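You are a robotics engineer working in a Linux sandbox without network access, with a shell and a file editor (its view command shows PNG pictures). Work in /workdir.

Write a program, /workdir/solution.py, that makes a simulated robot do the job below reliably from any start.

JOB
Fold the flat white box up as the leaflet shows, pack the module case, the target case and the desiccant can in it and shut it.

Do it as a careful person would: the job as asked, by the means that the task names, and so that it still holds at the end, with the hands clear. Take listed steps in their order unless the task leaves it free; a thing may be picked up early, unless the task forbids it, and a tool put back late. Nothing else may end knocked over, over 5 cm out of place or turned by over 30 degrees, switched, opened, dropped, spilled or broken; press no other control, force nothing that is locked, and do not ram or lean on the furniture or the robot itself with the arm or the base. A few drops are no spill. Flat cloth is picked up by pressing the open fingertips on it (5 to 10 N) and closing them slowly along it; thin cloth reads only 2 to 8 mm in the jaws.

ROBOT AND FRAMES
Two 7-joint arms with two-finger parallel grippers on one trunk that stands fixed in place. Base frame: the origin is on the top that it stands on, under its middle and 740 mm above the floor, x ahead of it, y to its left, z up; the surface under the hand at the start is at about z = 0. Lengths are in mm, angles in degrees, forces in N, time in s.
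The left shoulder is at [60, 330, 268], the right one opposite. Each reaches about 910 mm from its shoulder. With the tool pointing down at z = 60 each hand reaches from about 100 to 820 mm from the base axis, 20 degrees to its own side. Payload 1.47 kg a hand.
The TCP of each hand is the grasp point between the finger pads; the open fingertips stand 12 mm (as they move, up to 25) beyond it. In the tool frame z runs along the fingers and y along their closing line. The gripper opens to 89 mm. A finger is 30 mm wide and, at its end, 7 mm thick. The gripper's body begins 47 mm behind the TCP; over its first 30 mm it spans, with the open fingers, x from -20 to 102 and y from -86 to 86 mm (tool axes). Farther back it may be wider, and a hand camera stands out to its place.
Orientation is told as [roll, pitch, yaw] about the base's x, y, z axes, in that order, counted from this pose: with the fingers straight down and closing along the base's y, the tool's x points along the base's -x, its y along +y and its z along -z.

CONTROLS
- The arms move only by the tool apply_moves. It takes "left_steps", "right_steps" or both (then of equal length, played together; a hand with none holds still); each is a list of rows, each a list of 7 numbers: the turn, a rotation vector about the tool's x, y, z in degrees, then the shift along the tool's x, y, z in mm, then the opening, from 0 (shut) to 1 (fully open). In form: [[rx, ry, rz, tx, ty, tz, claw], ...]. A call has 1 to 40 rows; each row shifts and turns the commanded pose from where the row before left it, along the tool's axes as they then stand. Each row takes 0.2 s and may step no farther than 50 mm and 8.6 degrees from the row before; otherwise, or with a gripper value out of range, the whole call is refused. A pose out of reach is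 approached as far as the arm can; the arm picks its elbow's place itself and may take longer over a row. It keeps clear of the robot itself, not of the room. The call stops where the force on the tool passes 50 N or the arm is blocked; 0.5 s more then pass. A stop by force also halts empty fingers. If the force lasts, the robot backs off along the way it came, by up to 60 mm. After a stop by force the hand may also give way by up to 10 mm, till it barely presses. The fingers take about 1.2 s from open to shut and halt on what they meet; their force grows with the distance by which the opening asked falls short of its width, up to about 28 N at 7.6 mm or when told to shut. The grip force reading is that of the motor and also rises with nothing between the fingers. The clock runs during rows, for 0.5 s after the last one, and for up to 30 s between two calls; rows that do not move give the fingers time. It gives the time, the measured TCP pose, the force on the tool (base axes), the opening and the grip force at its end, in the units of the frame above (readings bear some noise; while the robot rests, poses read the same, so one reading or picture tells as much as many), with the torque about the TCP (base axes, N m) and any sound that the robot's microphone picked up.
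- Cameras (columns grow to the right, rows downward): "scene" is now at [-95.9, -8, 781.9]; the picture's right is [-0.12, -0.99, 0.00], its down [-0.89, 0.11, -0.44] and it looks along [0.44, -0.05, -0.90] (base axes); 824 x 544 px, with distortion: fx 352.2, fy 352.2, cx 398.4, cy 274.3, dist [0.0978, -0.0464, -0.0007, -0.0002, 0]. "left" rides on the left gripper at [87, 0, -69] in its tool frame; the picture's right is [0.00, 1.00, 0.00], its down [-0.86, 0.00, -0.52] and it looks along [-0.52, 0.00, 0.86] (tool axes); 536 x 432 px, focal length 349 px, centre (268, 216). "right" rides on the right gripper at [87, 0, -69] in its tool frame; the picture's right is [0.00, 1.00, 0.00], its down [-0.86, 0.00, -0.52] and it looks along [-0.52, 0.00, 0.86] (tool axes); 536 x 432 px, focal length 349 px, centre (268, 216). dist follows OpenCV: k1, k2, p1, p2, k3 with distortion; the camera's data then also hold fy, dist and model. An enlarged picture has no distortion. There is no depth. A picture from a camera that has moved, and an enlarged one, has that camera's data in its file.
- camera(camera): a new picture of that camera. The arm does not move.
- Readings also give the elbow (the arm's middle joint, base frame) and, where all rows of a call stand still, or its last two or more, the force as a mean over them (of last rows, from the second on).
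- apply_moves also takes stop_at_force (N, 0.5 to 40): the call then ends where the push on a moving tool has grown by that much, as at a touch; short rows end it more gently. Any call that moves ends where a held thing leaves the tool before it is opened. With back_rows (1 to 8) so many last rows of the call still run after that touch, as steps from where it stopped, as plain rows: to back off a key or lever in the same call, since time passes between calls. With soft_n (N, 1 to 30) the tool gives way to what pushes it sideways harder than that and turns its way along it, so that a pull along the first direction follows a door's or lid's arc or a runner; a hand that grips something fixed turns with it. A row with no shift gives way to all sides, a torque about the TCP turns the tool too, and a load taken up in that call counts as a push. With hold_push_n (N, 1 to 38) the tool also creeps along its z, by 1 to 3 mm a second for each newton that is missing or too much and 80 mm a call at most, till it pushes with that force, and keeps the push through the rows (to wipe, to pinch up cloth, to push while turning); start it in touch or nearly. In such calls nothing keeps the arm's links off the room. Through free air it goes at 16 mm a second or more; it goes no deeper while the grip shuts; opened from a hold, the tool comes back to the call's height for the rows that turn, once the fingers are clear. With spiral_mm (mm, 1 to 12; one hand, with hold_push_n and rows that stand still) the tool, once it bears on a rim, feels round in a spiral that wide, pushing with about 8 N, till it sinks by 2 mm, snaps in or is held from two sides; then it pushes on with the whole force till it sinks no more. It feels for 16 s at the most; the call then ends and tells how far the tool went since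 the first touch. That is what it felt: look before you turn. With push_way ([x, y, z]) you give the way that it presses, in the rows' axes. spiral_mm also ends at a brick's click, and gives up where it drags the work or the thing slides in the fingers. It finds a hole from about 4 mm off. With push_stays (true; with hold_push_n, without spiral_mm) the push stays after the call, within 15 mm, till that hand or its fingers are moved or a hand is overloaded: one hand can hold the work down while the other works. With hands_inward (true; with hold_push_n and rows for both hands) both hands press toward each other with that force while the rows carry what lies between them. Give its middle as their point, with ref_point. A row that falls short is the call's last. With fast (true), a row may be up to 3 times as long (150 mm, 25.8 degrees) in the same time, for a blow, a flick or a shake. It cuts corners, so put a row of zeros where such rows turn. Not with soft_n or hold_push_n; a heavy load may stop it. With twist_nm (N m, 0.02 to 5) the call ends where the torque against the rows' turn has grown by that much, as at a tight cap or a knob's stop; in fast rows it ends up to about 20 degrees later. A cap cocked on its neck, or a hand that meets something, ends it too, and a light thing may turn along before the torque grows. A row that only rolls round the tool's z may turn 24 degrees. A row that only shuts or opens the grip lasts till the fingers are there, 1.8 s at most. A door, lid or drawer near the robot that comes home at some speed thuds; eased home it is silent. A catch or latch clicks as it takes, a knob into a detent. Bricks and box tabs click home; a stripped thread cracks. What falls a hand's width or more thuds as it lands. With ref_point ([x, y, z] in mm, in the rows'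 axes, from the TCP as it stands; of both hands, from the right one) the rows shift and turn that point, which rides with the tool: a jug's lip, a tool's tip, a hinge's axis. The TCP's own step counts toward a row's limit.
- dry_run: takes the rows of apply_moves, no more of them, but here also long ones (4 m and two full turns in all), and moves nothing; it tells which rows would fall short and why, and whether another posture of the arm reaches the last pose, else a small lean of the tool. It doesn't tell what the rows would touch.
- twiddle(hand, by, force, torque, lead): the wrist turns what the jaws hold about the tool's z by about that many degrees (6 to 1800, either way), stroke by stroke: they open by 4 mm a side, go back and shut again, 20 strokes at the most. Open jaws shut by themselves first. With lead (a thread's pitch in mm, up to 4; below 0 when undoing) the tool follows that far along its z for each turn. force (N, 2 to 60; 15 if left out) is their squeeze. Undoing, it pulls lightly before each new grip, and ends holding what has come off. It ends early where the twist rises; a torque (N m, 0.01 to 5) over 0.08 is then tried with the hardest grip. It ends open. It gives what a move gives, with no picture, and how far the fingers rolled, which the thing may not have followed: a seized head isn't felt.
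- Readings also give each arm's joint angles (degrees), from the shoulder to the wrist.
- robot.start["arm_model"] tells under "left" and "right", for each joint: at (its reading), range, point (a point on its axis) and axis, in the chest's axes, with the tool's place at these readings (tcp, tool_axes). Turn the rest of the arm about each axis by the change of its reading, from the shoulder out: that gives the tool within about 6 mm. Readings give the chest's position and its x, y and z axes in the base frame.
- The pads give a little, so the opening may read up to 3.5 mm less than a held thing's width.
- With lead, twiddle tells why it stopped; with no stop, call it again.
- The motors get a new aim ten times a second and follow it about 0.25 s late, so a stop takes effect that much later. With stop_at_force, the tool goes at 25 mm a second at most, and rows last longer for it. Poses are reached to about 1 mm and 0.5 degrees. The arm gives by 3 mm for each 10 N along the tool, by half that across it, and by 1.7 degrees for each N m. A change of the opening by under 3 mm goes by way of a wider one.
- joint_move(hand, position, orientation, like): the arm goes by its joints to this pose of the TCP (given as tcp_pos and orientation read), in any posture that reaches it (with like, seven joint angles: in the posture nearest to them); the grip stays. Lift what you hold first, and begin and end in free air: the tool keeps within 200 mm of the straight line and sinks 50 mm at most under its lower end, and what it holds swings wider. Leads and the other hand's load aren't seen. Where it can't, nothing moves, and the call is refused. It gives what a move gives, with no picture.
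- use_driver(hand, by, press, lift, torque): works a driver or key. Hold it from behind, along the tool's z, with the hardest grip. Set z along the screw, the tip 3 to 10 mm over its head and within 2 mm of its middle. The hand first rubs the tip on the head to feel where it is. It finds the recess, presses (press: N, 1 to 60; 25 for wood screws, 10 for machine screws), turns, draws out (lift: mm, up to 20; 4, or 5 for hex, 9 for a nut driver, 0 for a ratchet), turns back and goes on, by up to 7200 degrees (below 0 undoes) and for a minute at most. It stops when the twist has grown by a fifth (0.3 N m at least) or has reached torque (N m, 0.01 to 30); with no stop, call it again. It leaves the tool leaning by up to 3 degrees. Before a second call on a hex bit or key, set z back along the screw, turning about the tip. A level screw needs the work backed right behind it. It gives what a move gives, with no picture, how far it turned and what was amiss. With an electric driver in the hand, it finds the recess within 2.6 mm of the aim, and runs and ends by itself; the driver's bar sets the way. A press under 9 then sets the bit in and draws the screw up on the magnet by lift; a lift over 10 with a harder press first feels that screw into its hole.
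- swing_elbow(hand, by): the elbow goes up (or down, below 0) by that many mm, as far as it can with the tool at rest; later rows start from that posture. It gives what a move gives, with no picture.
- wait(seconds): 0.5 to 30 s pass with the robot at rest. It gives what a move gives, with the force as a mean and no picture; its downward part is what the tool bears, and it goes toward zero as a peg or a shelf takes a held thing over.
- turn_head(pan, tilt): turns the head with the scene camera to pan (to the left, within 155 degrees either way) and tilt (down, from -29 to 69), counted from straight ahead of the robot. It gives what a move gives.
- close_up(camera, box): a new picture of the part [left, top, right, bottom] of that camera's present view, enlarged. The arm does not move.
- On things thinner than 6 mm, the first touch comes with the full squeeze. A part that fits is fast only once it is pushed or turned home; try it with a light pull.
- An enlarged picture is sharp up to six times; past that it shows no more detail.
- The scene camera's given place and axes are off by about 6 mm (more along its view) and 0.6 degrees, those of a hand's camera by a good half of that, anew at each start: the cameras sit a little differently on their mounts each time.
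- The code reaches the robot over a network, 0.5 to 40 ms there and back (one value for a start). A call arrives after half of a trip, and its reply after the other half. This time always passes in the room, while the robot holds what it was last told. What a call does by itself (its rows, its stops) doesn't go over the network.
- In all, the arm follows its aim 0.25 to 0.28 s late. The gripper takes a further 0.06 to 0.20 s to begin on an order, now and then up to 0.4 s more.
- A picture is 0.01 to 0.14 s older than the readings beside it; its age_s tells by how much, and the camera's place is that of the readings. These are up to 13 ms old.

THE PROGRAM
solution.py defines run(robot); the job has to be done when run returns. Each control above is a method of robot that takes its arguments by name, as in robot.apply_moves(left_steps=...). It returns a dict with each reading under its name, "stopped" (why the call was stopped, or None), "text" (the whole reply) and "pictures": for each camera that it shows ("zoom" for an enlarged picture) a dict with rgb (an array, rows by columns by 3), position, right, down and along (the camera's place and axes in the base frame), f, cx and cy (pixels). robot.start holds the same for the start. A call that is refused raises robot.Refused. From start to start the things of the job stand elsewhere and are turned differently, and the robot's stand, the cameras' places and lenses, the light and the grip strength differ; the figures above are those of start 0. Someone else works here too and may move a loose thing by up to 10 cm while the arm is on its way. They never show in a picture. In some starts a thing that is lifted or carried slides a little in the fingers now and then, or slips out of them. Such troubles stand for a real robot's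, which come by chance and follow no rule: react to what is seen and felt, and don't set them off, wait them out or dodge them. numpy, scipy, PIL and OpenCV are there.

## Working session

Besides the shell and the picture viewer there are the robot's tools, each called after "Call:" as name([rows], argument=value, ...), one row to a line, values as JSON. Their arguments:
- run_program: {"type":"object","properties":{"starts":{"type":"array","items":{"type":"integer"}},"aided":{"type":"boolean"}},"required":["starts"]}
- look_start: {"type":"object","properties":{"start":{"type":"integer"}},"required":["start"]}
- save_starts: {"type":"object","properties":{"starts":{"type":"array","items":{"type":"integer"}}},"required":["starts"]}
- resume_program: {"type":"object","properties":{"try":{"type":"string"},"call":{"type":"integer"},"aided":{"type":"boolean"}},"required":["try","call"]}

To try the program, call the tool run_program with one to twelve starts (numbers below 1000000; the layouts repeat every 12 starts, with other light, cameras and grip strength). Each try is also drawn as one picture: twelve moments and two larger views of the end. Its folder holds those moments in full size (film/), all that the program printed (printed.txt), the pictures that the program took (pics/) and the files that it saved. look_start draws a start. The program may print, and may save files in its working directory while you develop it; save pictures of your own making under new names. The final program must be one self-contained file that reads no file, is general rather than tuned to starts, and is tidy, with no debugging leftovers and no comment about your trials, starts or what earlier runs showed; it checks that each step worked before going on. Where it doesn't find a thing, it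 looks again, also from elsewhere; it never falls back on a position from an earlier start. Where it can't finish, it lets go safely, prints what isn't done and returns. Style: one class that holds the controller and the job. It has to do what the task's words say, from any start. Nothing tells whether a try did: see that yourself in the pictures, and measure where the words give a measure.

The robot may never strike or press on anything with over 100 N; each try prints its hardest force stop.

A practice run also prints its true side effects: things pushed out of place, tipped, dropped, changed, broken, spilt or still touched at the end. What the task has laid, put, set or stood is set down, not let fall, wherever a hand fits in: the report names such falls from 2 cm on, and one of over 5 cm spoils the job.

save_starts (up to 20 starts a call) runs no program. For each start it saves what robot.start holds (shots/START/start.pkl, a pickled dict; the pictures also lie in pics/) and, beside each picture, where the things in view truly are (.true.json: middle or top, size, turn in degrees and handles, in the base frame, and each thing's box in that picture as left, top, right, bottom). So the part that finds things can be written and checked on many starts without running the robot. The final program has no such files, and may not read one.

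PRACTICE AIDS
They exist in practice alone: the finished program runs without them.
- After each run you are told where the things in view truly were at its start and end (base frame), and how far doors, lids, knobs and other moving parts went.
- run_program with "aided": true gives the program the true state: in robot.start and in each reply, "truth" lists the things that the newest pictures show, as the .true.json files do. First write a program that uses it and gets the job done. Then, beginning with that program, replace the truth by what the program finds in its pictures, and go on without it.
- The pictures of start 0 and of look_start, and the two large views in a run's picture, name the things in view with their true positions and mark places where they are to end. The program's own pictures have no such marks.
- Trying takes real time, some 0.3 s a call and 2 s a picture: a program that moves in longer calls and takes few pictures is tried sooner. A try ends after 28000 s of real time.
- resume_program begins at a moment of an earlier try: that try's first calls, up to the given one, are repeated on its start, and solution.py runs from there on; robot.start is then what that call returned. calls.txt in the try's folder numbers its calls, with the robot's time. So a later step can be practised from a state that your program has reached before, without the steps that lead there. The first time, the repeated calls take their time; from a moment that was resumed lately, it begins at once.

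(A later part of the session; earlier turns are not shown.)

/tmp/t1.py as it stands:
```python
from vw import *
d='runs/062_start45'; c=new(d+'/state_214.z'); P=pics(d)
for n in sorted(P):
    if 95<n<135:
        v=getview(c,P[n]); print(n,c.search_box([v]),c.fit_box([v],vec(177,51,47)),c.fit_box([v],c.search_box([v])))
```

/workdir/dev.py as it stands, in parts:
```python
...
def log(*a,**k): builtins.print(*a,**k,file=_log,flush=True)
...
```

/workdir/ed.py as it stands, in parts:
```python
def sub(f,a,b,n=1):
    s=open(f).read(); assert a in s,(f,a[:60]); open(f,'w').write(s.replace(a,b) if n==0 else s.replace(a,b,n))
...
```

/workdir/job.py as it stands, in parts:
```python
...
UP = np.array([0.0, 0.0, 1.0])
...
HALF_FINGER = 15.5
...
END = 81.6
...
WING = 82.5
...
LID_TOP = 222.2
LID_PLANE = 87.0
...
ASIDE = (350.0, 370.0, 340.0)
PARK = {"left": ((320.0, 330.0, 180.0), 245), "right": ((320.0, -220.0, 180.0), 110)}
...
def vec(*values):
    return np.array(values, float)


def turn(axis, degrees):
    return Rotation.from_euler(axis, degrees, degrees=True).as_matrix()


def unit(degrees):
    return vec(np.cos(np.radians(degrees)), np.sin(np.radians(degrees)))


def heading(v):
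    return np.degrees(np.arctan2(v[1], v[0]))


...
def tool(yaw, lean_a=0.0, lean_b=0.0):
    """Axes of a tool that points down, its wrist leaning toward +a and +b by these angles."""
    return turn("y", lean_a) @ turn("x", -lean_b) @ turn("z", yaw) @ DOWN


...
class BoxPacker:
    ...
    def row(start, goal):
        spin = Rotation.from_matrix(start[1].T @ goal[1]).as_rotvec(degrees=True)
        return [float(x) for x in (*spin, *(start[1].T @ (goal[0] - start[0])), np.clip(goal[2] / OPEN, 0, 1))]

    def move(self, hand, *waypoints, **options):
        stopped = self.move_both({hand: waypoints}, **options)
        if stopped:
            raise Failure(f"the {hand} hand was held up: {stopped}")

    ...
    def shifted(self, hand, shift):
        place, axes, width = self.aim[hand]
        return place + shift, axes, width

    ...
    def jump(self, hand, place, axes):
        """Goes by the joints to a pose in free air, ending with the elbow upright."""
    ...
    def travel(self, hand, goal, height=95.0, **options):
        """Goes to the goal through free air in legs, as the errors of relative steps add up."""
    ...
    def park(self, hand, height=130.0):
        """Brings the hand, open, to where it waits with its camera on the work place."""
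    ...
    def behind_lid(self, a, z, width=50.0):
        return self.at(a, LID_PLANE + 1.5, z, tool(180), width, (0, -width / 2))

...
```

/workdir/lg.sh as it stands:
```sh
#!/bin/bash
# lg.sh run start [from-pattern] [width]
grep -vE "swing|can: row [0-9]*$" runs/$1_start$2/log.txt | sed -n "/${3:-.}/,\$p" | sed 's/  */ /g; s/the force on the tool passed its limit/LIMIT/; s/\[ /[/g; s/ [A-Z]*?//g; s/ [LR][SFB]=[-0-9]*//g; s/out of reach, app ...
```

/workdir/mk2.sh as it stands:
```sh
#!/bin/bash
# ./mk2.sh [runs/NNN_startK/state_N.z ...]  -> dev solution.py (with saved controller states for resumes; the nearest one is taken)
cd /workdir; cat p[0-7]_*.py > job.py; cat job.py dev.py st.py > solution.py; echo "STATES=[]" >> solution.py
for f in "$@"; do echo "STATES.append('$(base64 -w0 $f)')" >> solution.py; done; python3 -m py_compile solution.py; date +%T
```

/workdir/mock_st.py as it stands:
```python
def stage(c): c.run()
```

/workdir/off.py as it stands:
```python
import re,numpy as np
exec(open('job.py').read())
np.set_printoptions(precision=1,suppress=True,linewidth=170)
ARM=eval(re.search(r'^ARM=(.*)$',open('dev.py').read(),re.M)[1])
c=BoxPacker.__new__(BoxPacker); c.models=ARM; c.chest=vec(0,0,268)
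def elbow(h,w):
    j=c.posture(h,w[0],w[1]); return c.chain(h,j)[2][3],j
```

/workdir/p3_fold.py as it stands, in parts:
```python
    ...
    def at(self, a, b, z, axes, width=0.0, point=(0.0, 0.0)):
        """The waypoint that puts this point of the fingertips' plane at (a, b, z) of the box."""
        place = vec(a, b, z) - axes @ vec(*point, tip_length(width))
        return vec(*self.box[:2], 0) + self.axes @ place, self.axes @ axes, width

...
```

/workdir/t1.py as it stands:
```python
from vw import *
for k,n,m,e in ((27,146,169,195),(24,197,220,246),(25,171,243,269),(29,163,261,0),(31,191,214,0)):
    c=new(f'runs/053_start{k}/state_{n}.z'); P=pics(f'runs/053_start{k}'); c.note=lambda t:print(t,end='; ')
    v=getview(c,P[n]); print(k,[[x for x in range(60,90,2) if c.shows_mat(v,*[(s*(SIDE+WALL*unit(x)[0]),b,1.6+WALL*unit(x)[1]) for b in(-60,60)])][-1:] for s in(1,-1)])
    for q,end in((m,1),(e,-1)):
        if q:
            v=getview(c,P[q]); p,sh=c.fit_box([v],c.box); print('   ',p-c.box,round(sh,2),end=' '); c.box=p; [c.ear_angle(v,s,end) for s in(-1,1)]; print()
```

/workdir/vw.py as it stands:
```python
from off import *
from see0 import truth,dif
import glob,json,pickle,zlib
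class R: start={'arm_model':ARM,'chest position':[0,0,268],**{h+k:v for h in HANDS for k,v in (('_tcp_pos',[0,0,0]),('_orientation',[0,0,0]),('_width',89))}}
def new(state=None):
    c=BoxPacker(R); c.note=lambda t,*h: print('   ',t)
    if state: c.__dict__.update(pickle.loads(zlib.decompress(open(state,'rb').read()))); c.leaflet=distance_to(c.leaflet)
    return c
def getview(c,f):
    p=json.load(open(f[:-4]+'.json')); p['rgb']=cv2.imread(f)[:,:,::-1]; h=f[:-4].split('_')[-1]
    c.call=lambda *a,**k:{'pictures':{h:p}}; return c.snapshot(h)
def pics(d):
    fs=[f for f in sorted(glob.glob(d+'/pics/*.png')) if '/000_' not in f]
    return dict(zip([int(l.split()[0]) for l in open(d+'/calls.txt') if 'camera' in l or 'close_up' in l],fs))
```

```bash
cd /workdir && for s in 36 37 38 39 40 41 42 43 44 46 47; do echo "== $s"; ./lg.sh 062 $s "STEP crease_roll" 200 | sed '/STEP crease_back/,$d' | grep -E "\] (rest|raise|raised|front|rolling|pinched the rolled|pull|bent) " | sed 's/^\[[0-9]* [0-9]*s\] //; s/ \[[0-9]*, [-0-9]*, \([0-9]*\)\] [-0-9.]* / z\1 t/; s/^bent l at[^w]*w[0-9.]*/bent/' | head -11 | cut -c1-150; done
```

```text
== 36
rest r at[24.2 -176.7 39.5] F[0.3 0.9 -0.4] w0.0 | WT=24 z1 t0
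raise r at[4.1 -86. 54.1] F[1.2 -2.8 -8.1] w2.8 l at[27.3 26.3 3.8] F[-1.5 4.3 28.6] w0.0 | FW=75 WT=32 IW=-2 z3 t1
raise r at[0. -89.2 50.1] F[4. -2.7 -10.4] w3.3 l at[26.5 24.8 6. ] F[-5.3 2.2 33.7] w0.0 | FW=78 WT=26 BW=4 z6 t3
raise r at[0.4 -88. 50.5] F[0.3 -1.5 -11.4] w2.7 l at[25.1 24.3 6. ] F[-4.7 3.4 36.8] w0.0 | FW=80 WT=23 BW=4 z6 t3
== 37
rest r at[7.7 -179. 40.4] F[-0.2 0.5 0.7] w0.0 | WT=24 z1 t0
raise r at[-0.3 -87.3 54.7] F[0.8 -2. -7.9] w3.1 l at[8.1 26.8 3.6] F[-1.6 2.4 28.8] w0.2 | FW=74 WT=36 IW=-3 z2 t1
raised | FW=39 WT=57 z1 t0
bent r at[0.6 -93.3 25.8] F[-0.2 -9.7 4.3] w0.1 | FW=96 WT=58 z1 t0
front True True | FW=55 WT=62 z1 t0
rolling r at[10.3 -68.7 30. ] F[-2.1 -6.3 10.6] w29.6 | FW=90 WT=99 IW=17 z2 t0
pinched the rolled wall r at[11.3 -71.1 9.5] F[1.7 -1.4 2.7] w23.7 | FW=90 WT=98 IW=55 z2 t0
pull 3 r at[10.4 -79. 10.9] F[1.1 6.9 -2.2] w9.8 | FW=90 WT=72 IW=108 z1 t0
== 38
rest r at[10.4 -179.1 40.5] F[0.4 -0.1 -0.6] w0.1 | WT=24 z1 t0
raise r at[-0.6 -87.6 51.8] F[-1.3 -1.4 -8.5] w2.7 l at[13.8 26.9 3. ] F[-1.7 2. 24.3] w0.1 | FW=72 WT=38 IW=-4 z2 t0
raised | FW=38 WT=59 z1 t0
bent r at[-0.1 -92.9 25.3] F[0.2 -6.2 3. ] w0.1 | FW=94 WT=60 z1 t0
front True True | FW=52 WT=62 z1 t0
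rolling r at[11.6 -68.1 29.9] F[-2.4 -3.2 9.3] w29.2 | FW=89 WT=99 IW=20 z2 t0
pinched the rolled wall r at[11.8 -72.2 10.1] F[-0.5 -3. 9.1] w22.6 | FW=89 WT=97 IW=58 z2 t0
pull 3 r at[12. -77.8 10.3] F[-0.3 13.2 -6.4] w9.2 | FW=90 WT=71 IW=109 z1 t0
== 39
rest r at[7.7 -177.8 39.1] F[-0.5 -0.1 0.3] w0.0 | WT=26 z1 t0
raise r at[0.6 -86.5 54.8] F[1.2 -3.1 -8.3] w2.7 l at[7.4 26.1 3.9] F[-2.4 3.3 26.4] w0.0 | FW=73 WT=36 IW=-3 z3 t1
raised | FW=38 WT=58 z1 t0
bent r at[0.2 -93.1 26.1] F[1.2 -7.7 2.9] w0.4 | FW=94 WT=59 z1 t0
front True False | FW=51 WT=62 z1 t0
bent r at[0.5 -93.3 24.7] F[2.1 -9.2 0.3] w0.0 | FW=94 WT=59 z1 t0
front True True | FW=52 WT=62 z1 t0
rolling r at[8.6 -68.4 29.8] F[-2.4 -2.8 7.7] w28.6 | FW=88 WT=99 IW=20 z2 t0
pinched the rolled wall r at[8.8 -71.6 10.4] F[0. -2.7 5.7] w22.4 | FW=89 WT=98 IW=57 z2 t0
pull 4 r at[9. -80.5 12.5] F[0.4 14.3 -4.9] w10.7 | FW=90 WT=70 IW=108 z2 t0
== 40
rest r at[8.2 -177.3 38.6] F[0.2 -0.7 0.5] w0.0 | WT=26 z1 t0
raise r at[-1.4 -87.7 51.8] F[-1.8 -3.3 -5.9] w3.0 l at[8.7 24.4 2.7] F[0.3 0.5 24.6] w0.5 | FW=73 WT=37 IW=-3 z1 t0
raised | FW=38 WT=56 z1 t0
bent r at[0.2 -91.5 25.7] F[3.2 -10.1 0.6] w0.2 | FW=97 WT=56 z1 t0
front True False | FW=56 WT=60 z1 t0
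bent r at[2.4 -91.4 25.7] F[0.3 -7.9 3.2] w0.1 | FW=96 WT=55 z1 t0
front True False | FW=52 WT=61 z1 t0
rolling r at[8.7 -67.6 30. ] F[0.3 -2.3 7.5] w29.5 | FW=91 WT=99 IW=17 z2 t0
pinched the rolled wall r at[9.6 -70.9 10.7] F[-1.7 -2.8 6.2] w22.9 | FW=90 WT=98 IW=56 z2 t0
pull 3 r at[9.4 -78.6 11.4] F[2.5 12.9 -5.9] w8.8 | FW=90 WT=71 IW=109 z1 t0
== 41
rest r at[5.2 -178. 40.4] F[-0.5 -0.2 0.2] w0.0 | WT=25 z1 t0
raise r at[-1.1 -90.5 56.4] F[-0.2 -7.9 7.6] w3.4 l at[8.1 24.8 3. ] F[0.3 1.9 24.3] w0.1 | FW=62 WT=55 IW=-8 z1 t0
raised | FW=32 WT=65 z1 t0
bent r at[0.9 -93.1 24.1] F[0.7 -5.8 1.9] w0.3 | FW=93 WT=61 z1 t0
front True False | FW=53 WT=64 z1 t0
bent r at[-1.1 -91.9 25. ] F[1. -10.3 1.3] w0.0 | FW=94 WT=61 z1 t0
front True False | FW=55 WT=64 z1 t0
rolling r at[7.4 -68.4 27. ] F[-0.4 -2.5 5.9] w29.2 | FW=87 WT=99 IW=26 z2 t0
pinched the rolled wall r at[7.2 -71.5 8.4] F[-0.4 -1.5 5.1] w22.7 | FW=88 WT=97 IW=60 z2 t0
pull 0 r at[7.6 -76.5 8.8] F[0.9 -4.7 7. ] w9.2 | FW=90 WT=72 IW=109 z1 t0
== 42
rest r at[10.6 -179.4 39.2] F[1. -0.6 0.2] w0.0 | WT=23 z1 t0
raise r at[-2. -93.3 54.8] F[-3.5 -9.9 5.7] w3.6 l at[11. 28. 3.8] F[-1.7 3.1 4.7] w0.1 | FW=49 WT=69 IW=-7 z2 t0
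raised | FW=24 WT=71 z2 t0
bent r at[-0.9 -88.1 31.9] F[-4.8 -7. 21.4] w0.0 | FW=97 WT=58 z1 t0
front True False | FW=50 WT=65 z1 t0
bent r at[-0.6 -91.1 25. ] F[1.1 -4.1 0.5] w0.2 | FW=94 WT=58 z1 t0
front True False | FW=51 WT=63 z1 t0
rolling r at[10.6 -69.5 31.8] F[-1.7 -3.3 10.9] w30.2 | FW=83 WT=89 IW=33 z2 t0
pinched the rolled wall r at[10.1 -70.3 11.1] F[-0.5 0.2 6.7] w21.9 | FW=88 WT=98 IW=59 z2 t0
pull 2 r at[10.4 -76.3 11.7] F[1.2 8.6 -0.4] w9.1 | FW=90 WT=72 IW=109 z1 t0
== 43
rest r at[9.1 -177.8 38.4] F[-1.2 -0.5 0.5] w0.0 | WT=26 z1 t0
raise r at[-0.4 -88.1 52.1] F[0.1 -2.6 -7. ] w2.9 l at[11.8 25.5 3.1] F[-2.4 2.5 24.3] w0.0 | FW=74 WT=36 IW=-4 z2 t0
raised | FW=39 WT=58 z1 t0
bent r at[-0.5 -94.4 23.9] F[0.4 -9. 2.7] w0.0 | FW=94 WT=59 z1 t0
front True True | FW=52 WT=65 z1 t0
rolling r at[9.3 -70.2 30.1] F[-4.1 -4.6 9.8] w30.1 | FW=87 WT=99 IW=19 z2 t0
pinched the rolled wall r at[9.6 -72.6 9.5] F[-0.3 -2.2 4.9] w22.4 | FW=89 WT=97 IW=59 z2 t0
pull 2 r at[9.4 -77.3 11. ] F[-0.8 10.7 -3. ] w9.1 | FW=90 WT=71 IW=109 z1 t0
== 44
rest r at[10.2 -177.8 39.7] F[-0.2 -0.1 0.3] w0.0 | WT=25 z1 t0
raise r at[-0.3 -87.6 53.4] F[0.8 -3. -7.9] w2.7 l at[11.7 25.7 3.4] F[-0.9 2.8 25.9] w0.0 | FW=73 WT=37 IW=-3 z2 t0
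raised | FW=38 WT=58 z1 t0
bent r at[-0.1 -93.3 24.7] F[2.3 -7.2 0.2] w0.3 | FW=94 WT=58 z1 t0
front True False | FW=51 WT=64 z1 t0
bent r at[-0.1 -93.3 24.3] F[2.5 -8.3 -0.2] w0.0 | FW=94 WT=59 z1 t0
front True False | FW=52 WT=64 z1 t0
rolling r at[10. -69.3 30.2] F[-3.1 -4.6 9.7] w29.3 | FW=87 WT=99 IW=19 z2 t0
pinched the rolled wall r at[9.8 -71.6 9.7] F[-0.6 -1.8 5.8] w22.5 | FW=89 WT=97 IW=59 z2 t0
pull 1 r at[10.4 -76.7 10.5] F[2.2 5.5 -1.3] w9.1 | FW=90 WT=72 IW=109 z1 t0
== 46
rest r at[15.6 -180.2 38.6] F[0. 0.2 0.5] w0.0 | WT=23 z1 t0
raise r at[-0.2 -87.2 55.1] F[2.4 -2.3 -7.9] w2.8 l at[16.8 25.8 3.4] F[-1.8 3.4 27.5] w0.0 | FW=74 WT=35 IW=-3 z2 t1
raised | FW=39 WT=58 z1 t0
bent r at[-0.3 -93.9 25.1] F[-0. -8.9 3.7] w0.3 | FW=94 WT=58 z1 t0
front True False | FW=51 WT=62 z1 t0
bent r at[0.2 -92.7 24.2] F[1.3 -9.9 2.5] w0.1 | FW=96 WT=58 z1 t0
front True False | FW=56 WT=63 z1 t0
rolling r at[17.5 -70. 30.1] F[-0.1 -3.4 6. ] w29.1 | FW=87 WT=99 IW=21 z2 t0
pinched the rolled wall r at[17.5 -72.2 10.7] F[-0. -2.7 7.4] w22.2 | FW=89 WT=97 IW=59 z2 t0
pull 2 r at[17.6 -77.8 11.1] F[1. 9.5 0. ] w9.8 | FW=90 WT=71 IW=109 z1 t0
== 47
rest r at[19.6 -178.3 40.2] F[-0. 0.2 0.5] w0.0 | WT=24 z1 t0
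raise r at[-0.4 -88.2 53.8] F[5.5 -2.5 -8. ] w3.2 l at[20.1 25.6 3.6] F[-2.8 3.7 26.2] w0.0 | FW=72 WT=36 IW=-2 z3 t1
raised | FW=38 WT=58 z1 t0
bent r at[-1. -93.8 24.5] F[-0.7 -8.1 2.1] w0.0 | FW=93 WT=59 IW=2 z1 t0
front True False | FW=53 WT=64 IW=2 z1 t0
bent r at[2.2 -92.9 23.5] F[1.2 -9.9 4.5] w0.2 | FW=95 WT=59 IW=2 z1 t0
front True True | FW=54 WT=65 IW=2 z1 t0
rolling r at[20.2 -65.5 34.7] F[-6.1 -3.8 23.9] w35.1 | FW=90 WT=88 IW=9 z1 t0
pinched the rolled wall r at[21.4 -72.5 10.3] F[4.3 -7.4 12.7] w33.8 | FW=89 WT=97 IW=4 z2 t0
bent r at[0.4 -93.8 25.5] F[1.2 -10.8 2.7] w0.0 | FW=96 WT=62 IW=4 z1 t0
front True False | FW=56 WT=61 IW=3 z1 t0
```

```bash
cd /workdir && cp /tmp/t1.py t1.py && timeout 200 python3 t1.py; ./lg.sh 062 42 "STEP lift_front" 190 | head -8; grep -E "\] (held|rolling|pinched the rolled)" runs/062_start47/log.txt | cut -c1-200; ./lg.sh 062 40 "STEP fold_wing" 170 | sed 's/FW=.*IW=[0-9]* //' | head -34
```

```text
108 [  60.  128. -132.] (array([177.24,  50.45,  47.01]), 0.5111821086261981) (array([  66.81,  136.42, -132.77]), 0.26198083067092653)
114 [180.  52.  48.] (array([177.18,  49.98,  46.99]), 0.536741214057508) (array([177.18,  49.98,  46.99]), 0.536741214057508)
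118 [  60.  128. -132.] (array([177.68,  50.34,  47.03]), 0.4984025559105431) (array([  67.13,  136.29, -132.76]), 0.25878594249201275)
122 [  64.  132. -132.] (array([177.49,  50.21,  47.04]), 0.6038338658146964) (array([  67.56,  135.51, -132.82]), 0.329073482428115)
127 [  60.  128. -132.] (array([177.45,  50.4 ,  47.02]), 0.5271565495207667) (array([  67.16,  136.31, -132.79]), 0.2747603833865815)
133 [ 240. -572.  -88.] (array([177.54,  50.04,  46.99]), 0.329073482428115) (array([ 240.1 , -576.56,  -88.69]), 0.003194888178913738)
[295 482s] STEP lift_front () | WT=70 [246, 18, 1] 0.0 0
[296 483s] pin 1 [22, 26] l at[11.3 27.1 2.9] F[-1.7 2. 26.1] w0.1 | WT=70 [246, 18, 1] 0.0 0
[301 493s] pinched the inner wall r at[-0.8 -120.4 16. ] F[0.6 1.1 1.4] w4.2 | WT=83 IW=3 [246, 18, 1] 0.0 0
 <302> stopped in row 6 (right hand): the held thing left the tool; the commanded pose is now the measured one
[303 498s] raise r at[-2. -93.3 54.8] F[-3.5 -9.9 5.7] w3.6 l at[11. 28. 3.8] F[-1.7 3.1 4.7] w0.1 | FW=49 WT=69 IW=-7 [245, 19, 2] -1.0 0
[307 505s] raised | FW=24 WT=71 [245, 19, 2] -1.0 0
[307 505s] STEP lock_front () | FW=24 WT=71 [245, 19, 2] -1.0 0
[312 512s] pin 5 [6, 11, 17, 18, 23, 28] l at[11.5 27.4 3.1] F[-2.5 3.7 27.6] w0.1 | FW=24 WT=71 [245, 19, 1] -1.0 0
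[330 535s] held l at[ 0.4 82.4 30.3] F[-0.5  0.4  2.3] w80.5 | LS=91 RS=81 LF=88 RF=83 LB=87 RB=82 FW=54 WT=65 IW=2 RW? FL? [237, 14, 2] -1.0 0
[332 542s] rolling r at[ 20.2 -65.5  34.7] F[-6.1 -3.8 23.9] w35.1 | LS=92 RS=92 LF=90 RF=120 LB=87 RB=81 FW=90 WT=88 IW=9 RW? FL? [237, 15, 1] -1.0 0
[334 547s] pinched the rolled wall r at[ 21.4 -72.5  10.3] F[ 4.3 -7.4 12.7] w33.8 | LS=92 RS=92 LF=90 RF=90 LB=88 RB=82 FW=89 WT=97 IW=4 RW? FL? [237, 15, 2] -1.0 0
[407 654s] held l at[-0.2 83.7 30.4] F[-0.6 -0.2  2.9] w79.5 | LS=91 RS=88 LF=88 RF=86 LB=85 RB=81 FW=55 WT=62 IW=3 RW? FL? [237, 16, 2] -1.0 0
[409 662s] rolling r at[ 20.4 -67.8  29.2] F[-0.6 -6.6  8.7] w29.0 | LS=92 RS=90 LF=90 RF=90 LB=86 RB=81 FW=91 WT=99 IW=18 RW? FL? [237, 17, 2] 0.0 0
[411 667s] pinched the rolled wall r at[ 20.1 -71.2  10.5] F[-0.2 -3.8  5. ] w22.8 | LS=92 RS=90 LF=90 RF=90 LB=86 RB=81 FW=90 WT=98 IW=57 RW? FL? [238, 17, 2] 0.0 0
[433 715s] STEP fold_wing (1,) | BW=23 [260, -67, 2] 0.0 0
[437 719s] located [258.6 -67.5 0.1] 0.69 | BW=22 [260, -67, 2] 0.0 0
[449 733s] pin 5 [0, 6, 13, 23, 23, 26] r at[1.2 9.4 2.8] F[-0.5 -2.7 25.5] w0.2 | BW=23 [260, -67, 1] 0.0 0
[451 733s] pin 0 [26] r at[1.2 9.4 2.8] F[-0.5 -2.7 25.5] w0.2 | BW=23 [260, -67, 1] 0.0 0
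[458 750s] fetched l at[46. 61.4 208.1] F[0.9 1. -0.2] w50.2 | BW=84 [261, -67, 1] 0.0 0
[461 756s] pinched the wing l at[106.8 86.9 159.8] F[-0.6 0.7 0.9] w2.8 | BW=84 [261, -67, 1] 0.0 0
[462 761s] twist l at[80.4 63.1 159.5] F[2.3 -0.3 -0.4] w3.3 | BW=85 RW=99 [261, -67, 1] 0.0 0
[467 770s] pin 1 [23, 30] r at[1.2 10.1 3.1] F[-1.2 -3.7 29.5] w0.2 | BW=38 [261, -67, 1] 0.0 0
[471 781s] fetched l at[45.5 61.3 205.2] F[-0.9 1.3 -0.8] w50.4 | BW=84 [261, -67, 1] 0.0 0
[474 788s] round l at[96. 94.4 156.2] F[0. 0.6 -0.6] w36.9 | BW=84 RW=56 [261, -66, 1] 0.0 0
[475 790s] round l at[91.4 92.8 156.6] F[3.6 -0.3 1. ] w23.4 | BW=84 RW=71 [261, -66, 1] 0.0 0
[476 791s] round l at[87.5 87. 156.7] F[8.8 1.4 -1.6] w23.4 | BW=85 RW=110 [260, -66, 1] 0.0 0
[477 794s] round l at[73.8 79.5 156.3] F[-0.3 1. 0.2] w23.6 | BW=84 LID=6 RW=64 [260, -66, 1] 0.0 0
[478 795s] round l at[65.2 77.1 156.7] F[1.3 0.4 0.4] w22.3 | BW=85 LID=6 RW=63 [260, -66, 1] 0.0 0
[480 798s] pinched the doubled wing l at[71.1 83.8 156.3] F[1.4 1.7 -0.6] w4.4 | BW=86 LID=5 RW=27 [260, -66, 1] 0.0 0
[480 798s] TROUBLE the doubled wing is not between the fingers l at[71.1 83.8 156.3] F[1.4 1.7 -0.6] w4.4 r at[0.9 11.2 2.9] F[-1. -1.1 25.8] w0.2 | BW=
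[493 816s] located [262.1 -71. -2.4] 0.75 | BW=40 RW=52 [263, -71, 2] -2.0 0
[496 818s] located [261.9 -71.3 -2.4] 0.69 | BW=40 RW=52 [263, -71, 2] -2.0 0
[510 834s] pin 7 [0, 8, 13, 16, 20, 24, 30, 25] r at[-1.5 11.7 2.9] F[-0.1 -1.4 25.4] w0.0 | BW=40 [263, -71, 1] -2.0 0
[512 834s] pin 0 [25] r at[-1.5 11.7 2.9] F[-0.1 -1.4 25.4] w0.0 | BW=40 [263, -71, 1] -2.0 0
[516 845s] fetched l at[45.7 62.1 207. ] F[-0. 0.1 0.1] w50.5 | BW=84 [263, -71, 1] -2.0 0
[519 852s] round l at[96.5 93.3 158.8] F[0. 0. -0.5] w36.5 | BW=84 RW=52 [263, -71, 1] -2.0 0
[520 854s] round l at[91.9 92.5 158.2] F[1.8 0.3 1.4] w23.0 | BW=84 RW=66 [263, -71, 1] -2.0 0
[521 855s] round l at[87.9 85.7 159. ] F[3.9 0.3 -1.8] w23.0 | BW=85 RW=105 [263, -71, 1] -2.0 0
[522 857s] round l at[77.3 79.1 159.3] F[4.6 0.1 -0.7] w23.5 | BW=84 RW=133 [263, -70, 1] -2.0 0
[523 859s] round l at[68.5 77.2 159.9] F[2.9 1.1 -0.1] w23.6 | BW=84 LID=6 RW=137 [262, -70, 1] -2.0 0
[525 866s] pinched the doubled wing l at[71.8 82.7 158.5] F[-2.6 1.4 0.7] w6.8 | BW=85 LID=6 RW=172 [263, -70, 1] -2.0 0
[532 882s] STEP fold_wing (-1,) | BW=37 [263, -71, 2] -3.0 0
[536 886s] located [261.5 -70.8 -2.5] 0.69 | BW=37 RW=103 [263, -71, 2] -3.0 0
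[549 900s] pin 6 [12, 21, 18, 24, 24, 25, 27] r at[0.7 9.5 2.9] F[-0.2 -0.4 26.9] w0.3 | BW=37 [263, -70, 1] -3.0 0
[551 900s] pin 0 [27] r at[0.7 9.5 2.9] F[-0.2 -0.4 26.9] w0.3 | BW=37 [263, -70, 1] -3.0 0
[555 910s] fetched l at[45.7 62. 207.2] F[0.3 0.5 0.4] w50.2 | BW=84 [263, -70, 1] -3.0 0
 <556> left hand OOR: row 8 (row 8: the arm would meet the other arm; short by 11.0 mm and 0.0 degrees)
 <556> SHORT [('left', array([71.5, -4. , 48.4]), [0.1, -32.3, 54.4, 132.7, 27.3, 70.0, 37.0])]
```

```bash
cd /workdir && for s in 37 38 39 41 42 43 44 46; do echo "== $s"; ./lg.sh 062 $s "STEP fold_wing" 200 | grep -E "\] (round|pinched the doub)" | sed 's/^\[[0-9]* [0-9]*s\] //; s/FW=.*IW=[0-9]* //; s/pinched the doubled wing/P/; s/round //' | tail -n +2 | cut -c1-110; done
```

```text
== 37
l at[90.8 92.4 160.5] F[2.8 -0.1 0.7] w21.4 | BW=84 RW=66 [259, -66, 1] -1.0 0
l at[87.9 86.8 160.9] F[7.1 1.1 -1.2] w23.0 | BW=85 RW=102 [259, -66, 1] -1.0 0
l at[76.6 80.1 161.2] F[5.6 0.1 0.6] w23.3 | BW=84 LID=6 RW=132 [258, -66, 1] 0.0 0
l at[67.4 77.1 160.5] F[3.4 0.6 0.3] w23.7 | BW=84 LID=6 RW=137 [258, -66, 1] 0.0 0
P l at[69.8 83.3 159.2] F[-2.1 1.1 1.4] w6.7 | BW=84 LID=7 RW=172 [259, -66, 1] -1.0 0
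== 38
l at[90.4 93.6 157.6] F[4.9 0.5 -1.5] w23.4 | BW=84 LID=6 RW=74 [256, -69, 1] 0.0 0
l at[87.7 87.7 157.7] F[8.5 1.8 -3.1] w23.4 | BW=86 LID=6 RW=108 [256, -69, 1] 0.0 0
l at[77.1 80.6 158.4] F[6. 0.8 -0.1] w23.4 | BW=85 LID=6 RW=134 [255, -69, 1] 0.0 0
l at[65.5 78.4 158.4] F[-1.4 0.4 1.2] w22.2 | BW=85 LID=6 RW=72 [255, -69, 1] 0.0 0
P l at[71. 84.3 157.3] F[-0.7 1.4 0.2] w7.4 | BW=85 LID=6 RW=53 [256, -69, 1] 0.0 0
== 39
l at[90.4 93.2 158.2] F[4.2 0.4 -1.7] w23.3 | BW=84 RW=68 [256, -67, 1] -1.0 0
l at[88.1 87. 158.3] F[7.9 0.9 -2.9] w23.3 | BW=85 RW=100 [256, -67, 1] -1.0 0
l at[76.3 80.4 158.8] F[3.6 1. -0.3] w22.3 | BW=84 LID=6 RW=135 [256, -67, 1] 0.0 0
l at[65.4 77.8 159. ] F[-0.1 0.6 0.5] w22.3 | BW=84 LID=6 RW=73 [256, -67, 2] 0.0 0
P l at[71.4 83.5 159.8] F[-3.8 1.4 -1. ] w5.5 | BW=86 LID=5 RW=32 [257, -66, 2] -1.0 0
== 41
l at[89.5 93.7 161.5] F[0.7 -0.2 0. ] w22.7 | BW=84 RW=64 [256, -66, 1] -1.0 0
l at[87.8 86.1 161.4] F[8.1 1.3 -0.5] w22.7 | BW=85 RW=98 [256, -66, 1] -1.0 0
l at[76.7 80.9 161.8] F[6.8 -0.2 -0.6] w22.7 | BW=84 RW=130 [255, -66, 1] -1.0 0
l at[66.7 78.3 161.2] F[4.5 0.4 -0.4] w23.4 | BW=84 LID=6 RW=137 [255, -66, 1] 0.0 0
P l at[70.4 84.9 160.3] F[-2.2 1.2 -0.1] w6.2 | BW=85 LID=6 RW=172 [255, -66, 1] -1.0 0
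== 42
l at[91.5 94.5 162. ] F[3.3 0.8 -1.1] w23.1 | BW=83 LID=6 RW=67 [257, -67, 1] -1.0 0
l at[89.3 87.4 162.3] F[7.3 0.5 -2.7] w23.1 | BW=85 LID=6 RW=99 [256, -66, 1] -1.0 0
l at[77.3 81.3 162.3] F[3.2 0.7 1.7] w22.5 | BW=84 LID=6 RW=134 [256, -66, 1] 0.0 0
l at[68.2 77.4 161.2] F[3.5 0.2 2.1] w23.1 | BW=84 LID=7 RW=138 [256, -65, 2] 0.0 0
P l at[72. 83.8 160.2] F[-2.6 1.1 0.1] w7.0 | BW=85 LID=6 RW=172 [257, -64, 2] -1.0 1
== 43
l at[90.8 92.9 157.8] F[3.3 -0.2 -1.4] w23.2 | BW=83 RW=68 [256, -68, 1] 0.0 0
l at[87.3 86.9 158.2] F[7.9 -0.7 -1.6] w23.2 | BW=85 RW=105 [256, -67, 1] 0.0 0
l at[76.3 80.1 158.3] F[3.7 0.2 0.7] w23.2 | BW=83 LID=6 RW=134 [255, -67, 1] 0.0 0
l at[67.1 77.8 158.4] F[2.7 -0.9 -0.2] w23.6 | BW=83 LID=6 RW=137 [255, -67, 1] 0.0 0
P l at[70.4 83.9 157.5] F[-2.9 0.6 0.5] w6.8 | BW=84 LID=6 RW=172 [256, -67, 1] 0.0 0
== 44
l at[89.1 93.4 159.5] F[4. -0. -1.2] w23.2 | BW=84 RW=73 [257, -69, 1] 0.0 0
l at[86. 87. 159.6] F[7.8 0.6 -2.8] w22.6 | BW=85 RW=107 [256, -68, 1] 0.0 0
l at[75.5 80.8 160.1] F[4.7 0.9 0.4] w23.4 | BW=84 RW=133 [256, -68, 1] 0.0 0
l at[66. 78.9 159.9] F[3.5 0.9 -0.1] w24.0 | BW=84 LID=6 RW=136 [256, -68, 1] 0.0 0
P l at[71.5 84. 160.3] F[0.3 0.1 -1.2] w6.6 | BW=84 LID=6 RW=172 [258, -67, 2] -1.0 0
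== 46
l at[90.1 92.8 159.3] F[1.8 -0.3 0.3] w22.8 | BW=84 RW=72 [253, -62, 1] 0.0 0
l at[88.5 87. 159.3] F[8.6 0.6 -0.8] w23.4 | BW=85 RW=104 [253, -62, 1] 0.0 0
l at[76.8 80.6 159.2] F[5.2 -0.1 0. ] w23.4 | BW=83 LID=6 RW=134 [253, -62, 1] 0.0 0
l at[67.1 78.1 159. ] F[3.7 0.6 -0.3] w20.4 | BW=84 LID=6 RW=145 [253, -62, 1] 0.0 0
P l at[71. 84.3 158.2] F[-2.6 0.9 0.8] w8.4 | BW=83 LID=8 RW=169 [253, -62, 1] 0.0 0
```

```bash
cd /workdir && cat ed.py; sed -n '/def dwell/,/folding flat/p' p3_fold.py; grep -n "search_box" p*.py mock.py; cat > st.py <<'E'
def stage(c):
    for hand, place, axes in (("left", ASIDE, tool(PARK["left"][1])), ("right", (400, -380, 340), tool(180))):
        c.move(hand, c.shifted(hand, UP * max(0, 330 - c.aim[hand][0][2]))[:2] + (0.0,)); c.jump(hand, vec(*place), axes)
    c.park('left'); c.park('right')
    def held(side,angle):
        spin = turn("z", -side * angle)
        return c.at(*(vec(side * WING, LID_PLANE, 160) + spin @ vec(23 * side, 0, 0)), spin @ tool(180), 0)
    def astride(side,rear, front, z):
        span = vec(*front) - (rear, 0); width = np.linalg.norm(span); axes = tool(180 + side * (90 - heading(span)))
        return c.at(side * (WING + rear), LID_PLANE + 1.5, z, axes, width, (-side * HALF_FINGER, -width / 2))
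    def pad(angle, out, rise):
        b, z = LID_TOP * unit(angle) + (END + out, rise); return c.at(45, b, z, tool(180), 50, (0, -25))
    first=True
    for x,y,pins in ((259,-66,((0,10,0,-21),(0,-35,0,-12),(0,0,0,-24),(0,10,0,-28),(-20,0,0,-24),(25,0,0,-24))),(232,-61,((0,0,0,-24),(25,0,0,-24)))):
        c.box=vec(x,y,0)
        c.travel('left',pad(22,8,-15),190); c.move('left',pad(45,2,-15),pad(65,2,-15))
        for a,b,la,lb in pins:
            try:
                c.travel('right',(vec(x+55,y,300 if first else 150)-(0,0 if first and 0 else 120,0),tool(180),0.0)); 
                c.travel('right',c.at(a,b,55,tool(180,la,lb)),85); c.move('right',c.at(a,b,7,tool(180,la,lb)),step=15)
            except Failure as e: log('FAIL',e)
            out=[]
            for name,w in [(f'p{k}',c.behind_lid(k,z)) for k,z in ((45,207),(0,207),(-40,207),(-68,207),(-82,185),(-105,160),(105,160))]+[(f'h{s*k}',held(s,k)) for s in (1,-1) for k in (50,100)]+[(f'a{s}',astride(s,*q)) for s in (1,-1) for q in ((-22,(20,38),207),(-10,(30,32),160),(-24,(-24,10),160),(-16,(-14,50),160),(-26,(-26,50),207))]:
                W=[c.aim['left']]+[(w[0]+(0,d,0),)+w[1:] for d in range(40,-65,-5)]
                r=c.robot.dry_run(left_steps=[c.row(p,q) for p,q in zip(W,W[1:])])
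                if first: log(r['text'][:600]); first=False
                m=re.search(r'[Rr]ows? (\d+)',r['text'])
                out.append(f"{name}:{(int(m[1])-2)*5-40 if m and 'other arm' in r['text'] else '>'}")
            log(x,(a,b,la,lb),c.state['right_joint angles'],' '.join(out))
E
./mk2.sh
```

```text
def sub(f,a,b,n=1):
    s=open(f).read(); assert a in s,(f,a[:60]); open(f,'w').write(s.replace(a,b) if n==0 else s.replace(a,b,n))
def meth(f,name,new):
    import re
    s=open(f).read(); m=re.search(r'(    @\w+\n)?    def '+name+r'\(.*?(?=\n    def |\n    @|\n    # -|\Z)',s,re.S); assert m,name
    open(f,'w').write(s[:m.start()]+new.lstrip('\n')+s[m.end():] if new else s[:m.start()]+s[m.end()+1:])
    def dwell(self, seconds):
        """Gives a bent crease the time to take a set."""
        if self.call("wait", seconds=seconds)["stopped"]:
            raise Failure("a hand was pushed too hard")

    def unpin(self, hand):
        self.holder = None
        place, (_, axes, width) = self.pose(hand)[0], self.aim[hand]
        self.move(hand, (place, axes, width), (place + 12 * UP, axes, width), step=6)
        self.settle(hand)

    # ---------------------------------------------------------------- folding flat panels
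p2_see.py:47:    def search_box(self, views):
p2_see.py:115:            pose, share = self.fit_box([view], self.search_box([view]))
p2_see.py:119:                pose = self.search_box([view, self.look_from(*elsewhere)])
p2_see.py:212:        self.box, _ = self.fit_box(views, self.search_box(views))
mock.py:66:    def search_box(s,v): return s.box
23:47:03
```

Call:
run_program(starts=[5], aided=true)

```text
start 5: the program ran to its end; ended at 103 s after 230 calls; force stops 0; side effects: none; picture: runs/063_start5/film.png
truly, at the start (base frame, mm): flat white box middle [151.0, 62.0, 2.0], turned 4.0 degrees; module case middle [413.0, -608.0, 10.0], turned -53.0 degrees; flat white box inside top [151.0, 63.0, 3.0], turned 4.0 degrees; target case middle [367.0, -454.0, 11.0], turned -54.0 degrees; desiccant can middle [248.0, -412.0, 16.0], turned 45.0 degrees; leaflet middle [507.0, 48.0, 133.0], turned -96.0 degrees; flat white box right front ear middle [264.0, -33.0, 2.0], turned to 0.0 degrees (shut 90.0, open 0.0); flat white box right side middle [257.0, 69.0, 2.0], turned to 0.0 degrees (shut 90.0, open 0.0); flat white box inner wall middle [162.0, -85.0, 2.0], turned to 0.0 degrees (shut 90.0, open 0.0); flat white box wall top middle [160.0, -62.0, 2.0], turned to 0.0 degrees (shut 90.0, open 0.0); flat white box front wall middle [158.0, -39.0, 2.0], turned to -0.0 degrees (shut 90.0, open 0.0); hex key middle [499.0, -352.0, 1.0], turned -78.0 degrees; flat white box right back ear middle [249.0, 170.0, 2.0], turned to 0.0 degrees (shut 90.0, open 0.0); test socket middle [182.0, -979.0, 6.0], turned -84.0 degrees; test socket middle [100.0, -979.0, 6.0], turned -95.0 degrees; hex key middle [259.0, -412.0, 2.0], turned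 -104.0 degrees
truly, at the end (base frame, mm): flat white box middle [151.0, 62.0, 2.0], turned 4.0 degrees; module case middle [413.0, -608.0, 10.0], turned -53.0 degrees; flat white box inside top [151.0, 63.0, 3.0], turned 4.0 degrees; target case middle [367.0, -454.0, 11.0], turned -54.0 degrees; desiccant can middle [248.0, -412.0, 16.0], turned 45.0 degrees; flat white box right front ear middle [264.0, -33.0, 2.0], turned to 0.0 degrees (shut 90.0, open 0.0); flat white box inner wall middle [162.0, -85.0, 2.0], turned to 0.0 degrees (shut 90.0, open 0.0); flat white box wall top middle [160.0, -62.0, 2.0], turned to 0.0 degrees (shut 90.0, open 0.0); flat white box front wall middle [158.0, -39.0, 2.0], turned to -0.0 degrees (shut 90.0, open 0.0); flat white box right side middle [257.0, 69.0, 2.0], turned to 0.0 degrees (shut 90.0, open 0.0); flat white box left front ear middle [53.0, -48.0, 2.0], turned to 0.0 degrees (shut 90.0, open 0.0); flat white box right back ear middle [249.0, 170.0, 2.0], turned to 0.0 degrees (shut 90.0, open 0.0); flat white box left side middle [45.0, 54.0, 2.0], turned to 0.0 degrees (shut 90.0, open 0.0); flat white box back wall middle [144.0, 163.0, 2.0], turned to -0.0 degrees (shut 90.0, open 0.0); leaflet middle [507.0, 48.0, 133.0], turned -96.0 degrees; flat white box right lid wing middle [233.0, 268.0, 2.0], turned to 0.0 degrees (shut 90.0, open 0.0)
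truly, parts that move: flat white box right front ear turns from 90 (shut) to 0 (open) degrees: 0 at the start, 0 to 0 on the way, 0 at the end; flat white box right side turns from 90 (shut) to 0 (open) degrees: 0 at the start, 0 to 0 on the way, 0 at the end; flat white box inner wall turns from 90 (shut) to 0 (open) degrees: 0 at the start, 0 to 0 on the way, 0 at the end; flat white box wall top turns from 90 (shut) to 0 (open) degrees: 0 at the start, 0 to 0 on the way, 0 at the end; flat white box front wall turns from 90 (shut) to 0 (open) degrees: -0 at the start, -0 to -0 on the way, -0 at the end; flat white box right back ear turns from 90 (shut) to 0 (open) degrees: 0 at the start, 0 to 0 on the way, 0 at the end; flat white box right lid wing turns from 90 (shut) to 0 (open) degrees: 0 at the start, 0 to 0 on the way, 0 at the end; flat white box lid flap turns from 90 (shut) to 0 (open) degrees: 0 at the start, 0 to 0 on the way, 0 at the end
```

```bash
cd /workdir; cut -c1-330 runs/063_start5/log.txt
```

```text
  <8> swing right 112 [ 320.1 -219.1  180.4] [-10.3, -41.4, 31.2, 155.7, 22.6, 62.8, 73.8]
  <9> swing right 46 [ 320.4 -219.3  180.6] [8.2, -36.6, 14.1, 156.4, 9.8, 59.5, 84.7] by 39 from J3 31.2 1.1s [ 0.3 -0.2  0.2]
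  <9> right hand out of reach, approached as far as the arm can: row 1
  <15> swing left 84 [303.5  86.7 210.1] [-8.2, -35.2, 46.9, 141.4, 27.1, 66.9, 21.6]
every row is in reach
259 (0, 10, 0, -21) [91.5, -2.7, -34.6, 161.6, 75.0, 10.2, -16.6] p45:> p0:30 p-40:5 p-68:-5 p-82:0 p-105:25 p105:> h50:> h100:> h-50:35 h-100:15 a1:> a1:> a1:> a1:> a1:> a-1:30 a-1:5 a-1:30 a-1:20 a-1:-5
259 (0, -35, 0, -12) [62.5, -7.8, -13.1, 168.6, 33.0, 11.7, 17.7] p45:> p0:40 p-40:45 p-68:45 p-82:45 p-105:> p105:> h50:> h100:> h-50:> h-100:> a1:> a1:> a1:> a1:> a1:> a-1:> a-1:45 a-1:> a-1:50 a-1:45
  <31> swing right 41 [259.2 -79.4  85.3] [68.6, -22.6, -22.6, 171.0, 30.8, 14.9, 17.4] by 24 from J3 -22.5 0.9s [-0.1 -0.2  0.1]
  <31> right hand out of reach, approached as far as the arm can: row 1
259 (0, 0, 0, -24) [134.1, -18.3, -80.4, 164.6, 71.5, -3.4, -21.1] p45:> p0:55 p-40:25 p-68:15 p-82:15 p-105:40 p105:> h50:> h100:> h-50:50 h-100:35 a1:> a1:> a1:> a1:> a1:> a-1:50 a-1:25 a-1:45 a-1:35 a-1:15
  <37> swing right 51 [260.  -68.5  82.6] [78.4, -21.2, -29.2, 170.1, 47.6, 10.2, 3.3] by 26 from J3 -31.5 1.0s [0.2 0.3 0.1]
  <37> right hand out of reach, approached as far as the arm can: row 1
259 (0, 10, 0, -28) [108.1, -3.7, -54.5, 161.0, 97.3, 13.6, -41.6] p45:> p0:35 p-40:5 p-68:10 p-82:30 p-105:55 p105:> h50:> h100:> h-50:55 h-100:30 a1:> a1:> a1:> a1:> a1:> a-1:20 a-1:10 a-1:50 a-1:35 a-1:15
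259 (-20, 0, 0, -24) [133.7, -19.4, -75.7, 165.6, 78.4, -5.5, -24.0] p45:> p0:> p-40:35 p-68:15 p-82:15 p-105:35 p105:> h50:> h100:> h-50:50 h-100:30 a1:> a1:> a1:> a1:> a1:> a-1:> a-1:35 a-1:45 a-1:25 a-1:15
259 (25, 0, 0, -24) [80.0, -1.0, -30.1, 159.6, 80.7, 14.7, -28.1] p45:> p0:20 p-40:10 p-68:20 p-82:40 p-105:> p105:> h50:> h100:40 h-50:> h-100:35 a1:> a1:> a1:> a1:> a1:> a-1:20 a-1:10 a-1:55 a-1:45 a-1:25
232 (0, 0, 0, -24) [132.1, -21.9, -74.9, 170.3, 56.5, -8.9, -3.1] p45:> p0:> p-40:45 p-68:35 p-82:30 p-105:50 p105:> h50:> h100:> h-50:> h-100:50 a1:> a1:> a1:> a1:> a1:> a-1:> a-1:45 a-1:55 a-1:40 a-1:35
232 (25, 0, 0, -24) [86.6, -3.3, -31.3, 161.9, 85.0, 12.0, -27.9] p45:> p0:20 p-40:5 p-68:25 p-82:40 p-105:> p105:> h50:> h100:40 h-50:> h-100:35 a1:> a1:> a1:> a1:> a1:> a-1:20 a-1:10 a-1:55 a-1:50 a-1:30
END 62
```

```bash
cd /workdir && python3 - <<'E'
from ed import *
sub('st.py',"((259,-66,((0,10,0,-21),(0,-35,0,-12),(0,0,0,-24),(0,10,0,-28),(-20,0,0,-24),(25,0,0,-24))),(232,-61,((0,0,0,-24),(25,0,0,-24))))","((259,-66,((0,-10,0,-12),(30,0,0,-12),(0,0,12,-12),(40,0,-5,-12),(20,0,-5,-12),(40,0,-5,-16),(40,0,-10,-16))),(232,-61,((0,-10,0,-12),(40,0,-5,-12),(40,0,-5,-16))))")
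E
./mk2.sh
```

```text
23:52:22
```

Call:
run_program(starts=[5], aided=true)

```text
start 5: the program ran to its end; ended at 112 s after 280 calls; force stops 0; side effects: none; picture: runs/064_start5/film.png
truly, at the start (base frame, mm): flat white box middle [151.0, 62.0, 2.0], turned 4.0 degrees; module case middle [413.0, -608.0, 10.0], turned -53.0 degrees; flat white box inside top [151.0, 63.0, 3.0], turned 4.0 degrees; target case middle [367.0, -454.0, 11.0], turned -54.0 degrees; desiccant can middle [248.0, -412.0, 16.0], turned 45.0 degrees; leaflet middle [507.0, 48.0, 133.0], turned -96.0 degrees; flat white box right front ear middle [264.0, -33.0, 2.0], turned to 0.0 degrees (shut 90.0, open 0.0); flat white box right side middle [257.0, 69.0, 2.0], turned to 0.0 degrees (shut 90.0, open 0.0); flat white box inner wall middle [162.0, -85.0, 2.0], turned to 0.0 degrees (shut 90.0, open 0.0); flat white box wall top middle [160.0, -62.0, 2.0], turned to 0.0 degrees (shut 90.0, open 0.0); flat white box front wall middle [158.0, -39.0, 2.0], turned to -0.0 degrees (shut 90.0, open 0.0); hex key middle [499.0, -352.0, 1.0], turned -78.0 degrees; flat white box right back ear middle [249.0, 170.0, 2.0], turned to 0.0 degrees (shut 90.0, open 0.0); test socket middle [182.0, -979.0, 6.0], turned -84.0 degrees; test socket middle [100.0, -979.0, 6.0], turned -95.0 degrees; hex key middle [259.0, -412.0, 2.0], turned -104.0 degrees
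truly, at the end (base frame, mm): flat white box middle [151.0, 62.0, 2.0], turned 4.0 degrees; module case middle [413.0, -608.0, 10.0], turned -53.0 degrees; flat white box inside top [151.0, 63.0, 3.0], turned 4.0 degrees; target case middle [367.0, -454.0, 11.0], turned -54.0 degrees; desiccant can middle [248.0, -412.0, 16.0], turned 45.0 degrees; flat white box right front ear middle [264.0, -33.0, 2.0], turned to 0.0 degrees (shut 90.0, open 0.0); flat white box inner wall middle [162.0, -85.0, 2.0], turned to 0.0 degrees (shut 90.0, open 0.0); flat white box wall top middle [160.0, -62.0, 2.0], turned to 0.0 degrees (shut 90.0, open 0.0); flat white box front wall middle [158.0, -39.0, 2.0], turned to -0.0 degrees (shut 90.0, open 0.0); flat white box right side middle [257.0, 69.0, 2.0], turned to 0.0 degrees (shut 90.0, open 0.0); flat white box left front ear middle [53.0, -48.0, 2.0], turned to 0.0 degrees (shut 90.0, open 0.0); flat white box right back ear middle [249.0, 170.0, 2.0], turned to 0.0 degrees (shut 90.0, open 0.0); flat white box back wall middle [144.0, 163.0, 2.0], turned to -0.0 degrees (shut 90.0, open 0.0); flat white box left side middle [45.0, 54.0, 2.0], turned to 0.0 degrees (shut 90.0, open 0.0); leaflet middle [507.0, 48.0, 133.0], turned -96.0 degrees; flat white box right lid wing middle [233.0, 268.0, 2.0], turned to 0.0 degrees (shut 90.0, open 0.0)
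truly, parts that move: flat white box right front ear turns from 90 (shut) to 0 (open) degrees: 0 at the start, 0 to 0 on the way, 0 at the end; flat white box right side turns from 90 (shut) to 0 (open) degrees: 0 at the start, 0 to 0 on the way, 0 at the end; flat white box inner wall turns from 90 (shut) to 0 (open) degrees: 0 at the start, 0 to 0 on the way, 0 at the end; flat white box wall top turns from 90 (shut) to 0 (open) degrees: 0 at the start, 0 to 0 on the way, 0 at the end; flat white box front wall turns from 90 (shut) to 0 (open) degrees: -0 at the start, -0 to -0 on the way, -0 at the end; flat white box right back ear turns from 90 (shut) to 0 (open) degrees: 0 at the start, 0 to 0 on the way, 0 at the end; flat white box right lid wing turns from 90 (shut) to 0 (open) degrees: 0 at the start, 0 to 0 on the way, 0 at the end; flat white box lid flap turns from 90 (shut) to 0 (open) degrees: 0 at the start, 0 to 0 on the way, 0 at the end
```

```bash
cd /workdir; grep -v "^  <" runs/064_start5/log.txt | sed 's/ a1:>//g' | cut -c1-330
```

```text
left hand would fall short: row 18, 19, 20, 21 (row 18: the arm would meet the other arm; short by 4.0 mm and 0.0 degrees; no clear posture reaches the last pose from here)
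259 (0, -10, 0, -12) [63.0, -5.1, -10.6, 165.4, 32.1, 12.1, 21.4] p45:40 p0:20 p-40:25 p-68:25 p-82:25 p-105:50 p105:> h50:> h100:> h-50:45 h-100:45 a-1:40 a-1:25 a-1:45 a-1:35 a-1:30
259 (30, 0, 0, -12) [60.0, 0.1, -9.7, 159.6, 36.9, 13.2, 14.6] p45:10 p0:10 p-40:10 p-68:10 p-82:15 p-105:45 p105:> h50:30 h100:-20 h-50:40 h-100:30 a1:40 a1:45 a1:30 a-1:25 a-1:10 a-1:45 a-1:30 a-1:10
259 (0, 0, 12, -12) [59.4, 0.5, -12.7, 156.0, 39.2, 27.9, 12.6] p45:10 p0:5 p-40:5 p-68:25 p-82:45 p-105:> p105:50 h50:25 h100:-25 h-50:> h-100:35 a1:25 a1:15 a1:10 a-1:20 a-1:10 a-1:> a-1:50 a-1:35
259 (40, 0, -5, -12) [63.0, -0.3, -11.5, 162.0, 30.8, 6.6, 20.6] p45:15 p0:10 p-40:15 p-68:20 p-82:15 p-105:45 p105:> h50:35 h100:-10 h-50:35 h-100:35 a1:55 a-1:30 a-1:15 a-1:40 a-1:25 a-1:20
259 (20, 0, -5, -12) [69.2, -2.0, -15.1, 164.5, 30.4, 5.3, 23.6] p45:45 p0:10 p-40:15 p-68:20 p-82:20 p-105:30 p105:> h50:55 h100:> h-50:35 h-100:40 a-1:30 a-1:15 a-1:35 a-1:20 a-1:20
259 (40, 0, -5, -16) [83.0, 0.4, -28.9, 160.3, 58.8, 6.6, -4.4] p45:30 p0:20 p-40:5 p-68:0 p-82:5 p-105:30 p105:> h50:50 h100:10 h-50:35 h-100:20 a-1:25 a-1:5 a-1:30 a-1:15 a-1:0
259 (40, 0, -10, -16) [82.3, 2.5, -22.0, 158.7, 81.5, 0.6, -22.5] p45:55 p0:20 p-40:-10 p-68:-20 p-82:-25 p-105:0 p105:> h50:> h100:> h-50:10 h-100:-10 a-1:15 a-1:-10 a-1:5 a-1:-10 a-1:-20
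232 (0, -10, 0, -12) [61.5, -7.2, -2.7, 168.2, 35.8, 10.7, 24.4] p45:55 p0:20 p-40:25 p-68:30 p-82:25 p-105:50 p105:> h50:> h100:> h-50:45 h-100:50 a-1:40 a-1:25 a-1:45 a-1:35 a-1:30
232 (40, 0, -5, -12) [57.0, -2.0, -1.0, 164.7, 31.0, 5.1, 24.8] p45:15 p0:10 p-40:20 p-68:25 p-82:25 p-105:50 p105:> h50:35 h100:-10 h-50:40 h-100:45 a1:55 a-1:35 a-1:20 a-1:45 a-1:35 a-1:25
232 (40, 0, -5, -16) [81.0, -1.5, -20.9, 162.9, 62.1, 3.6, -2.3] p45:35 p0:20 p-40:10 p-68:5 p-82:5 p-105:30 p105:> h50:50 h100:15 h-50:35 h-100:20 a-1:30 a-1:5 a-1:30 a-1:15 a-1:5
END 70
```

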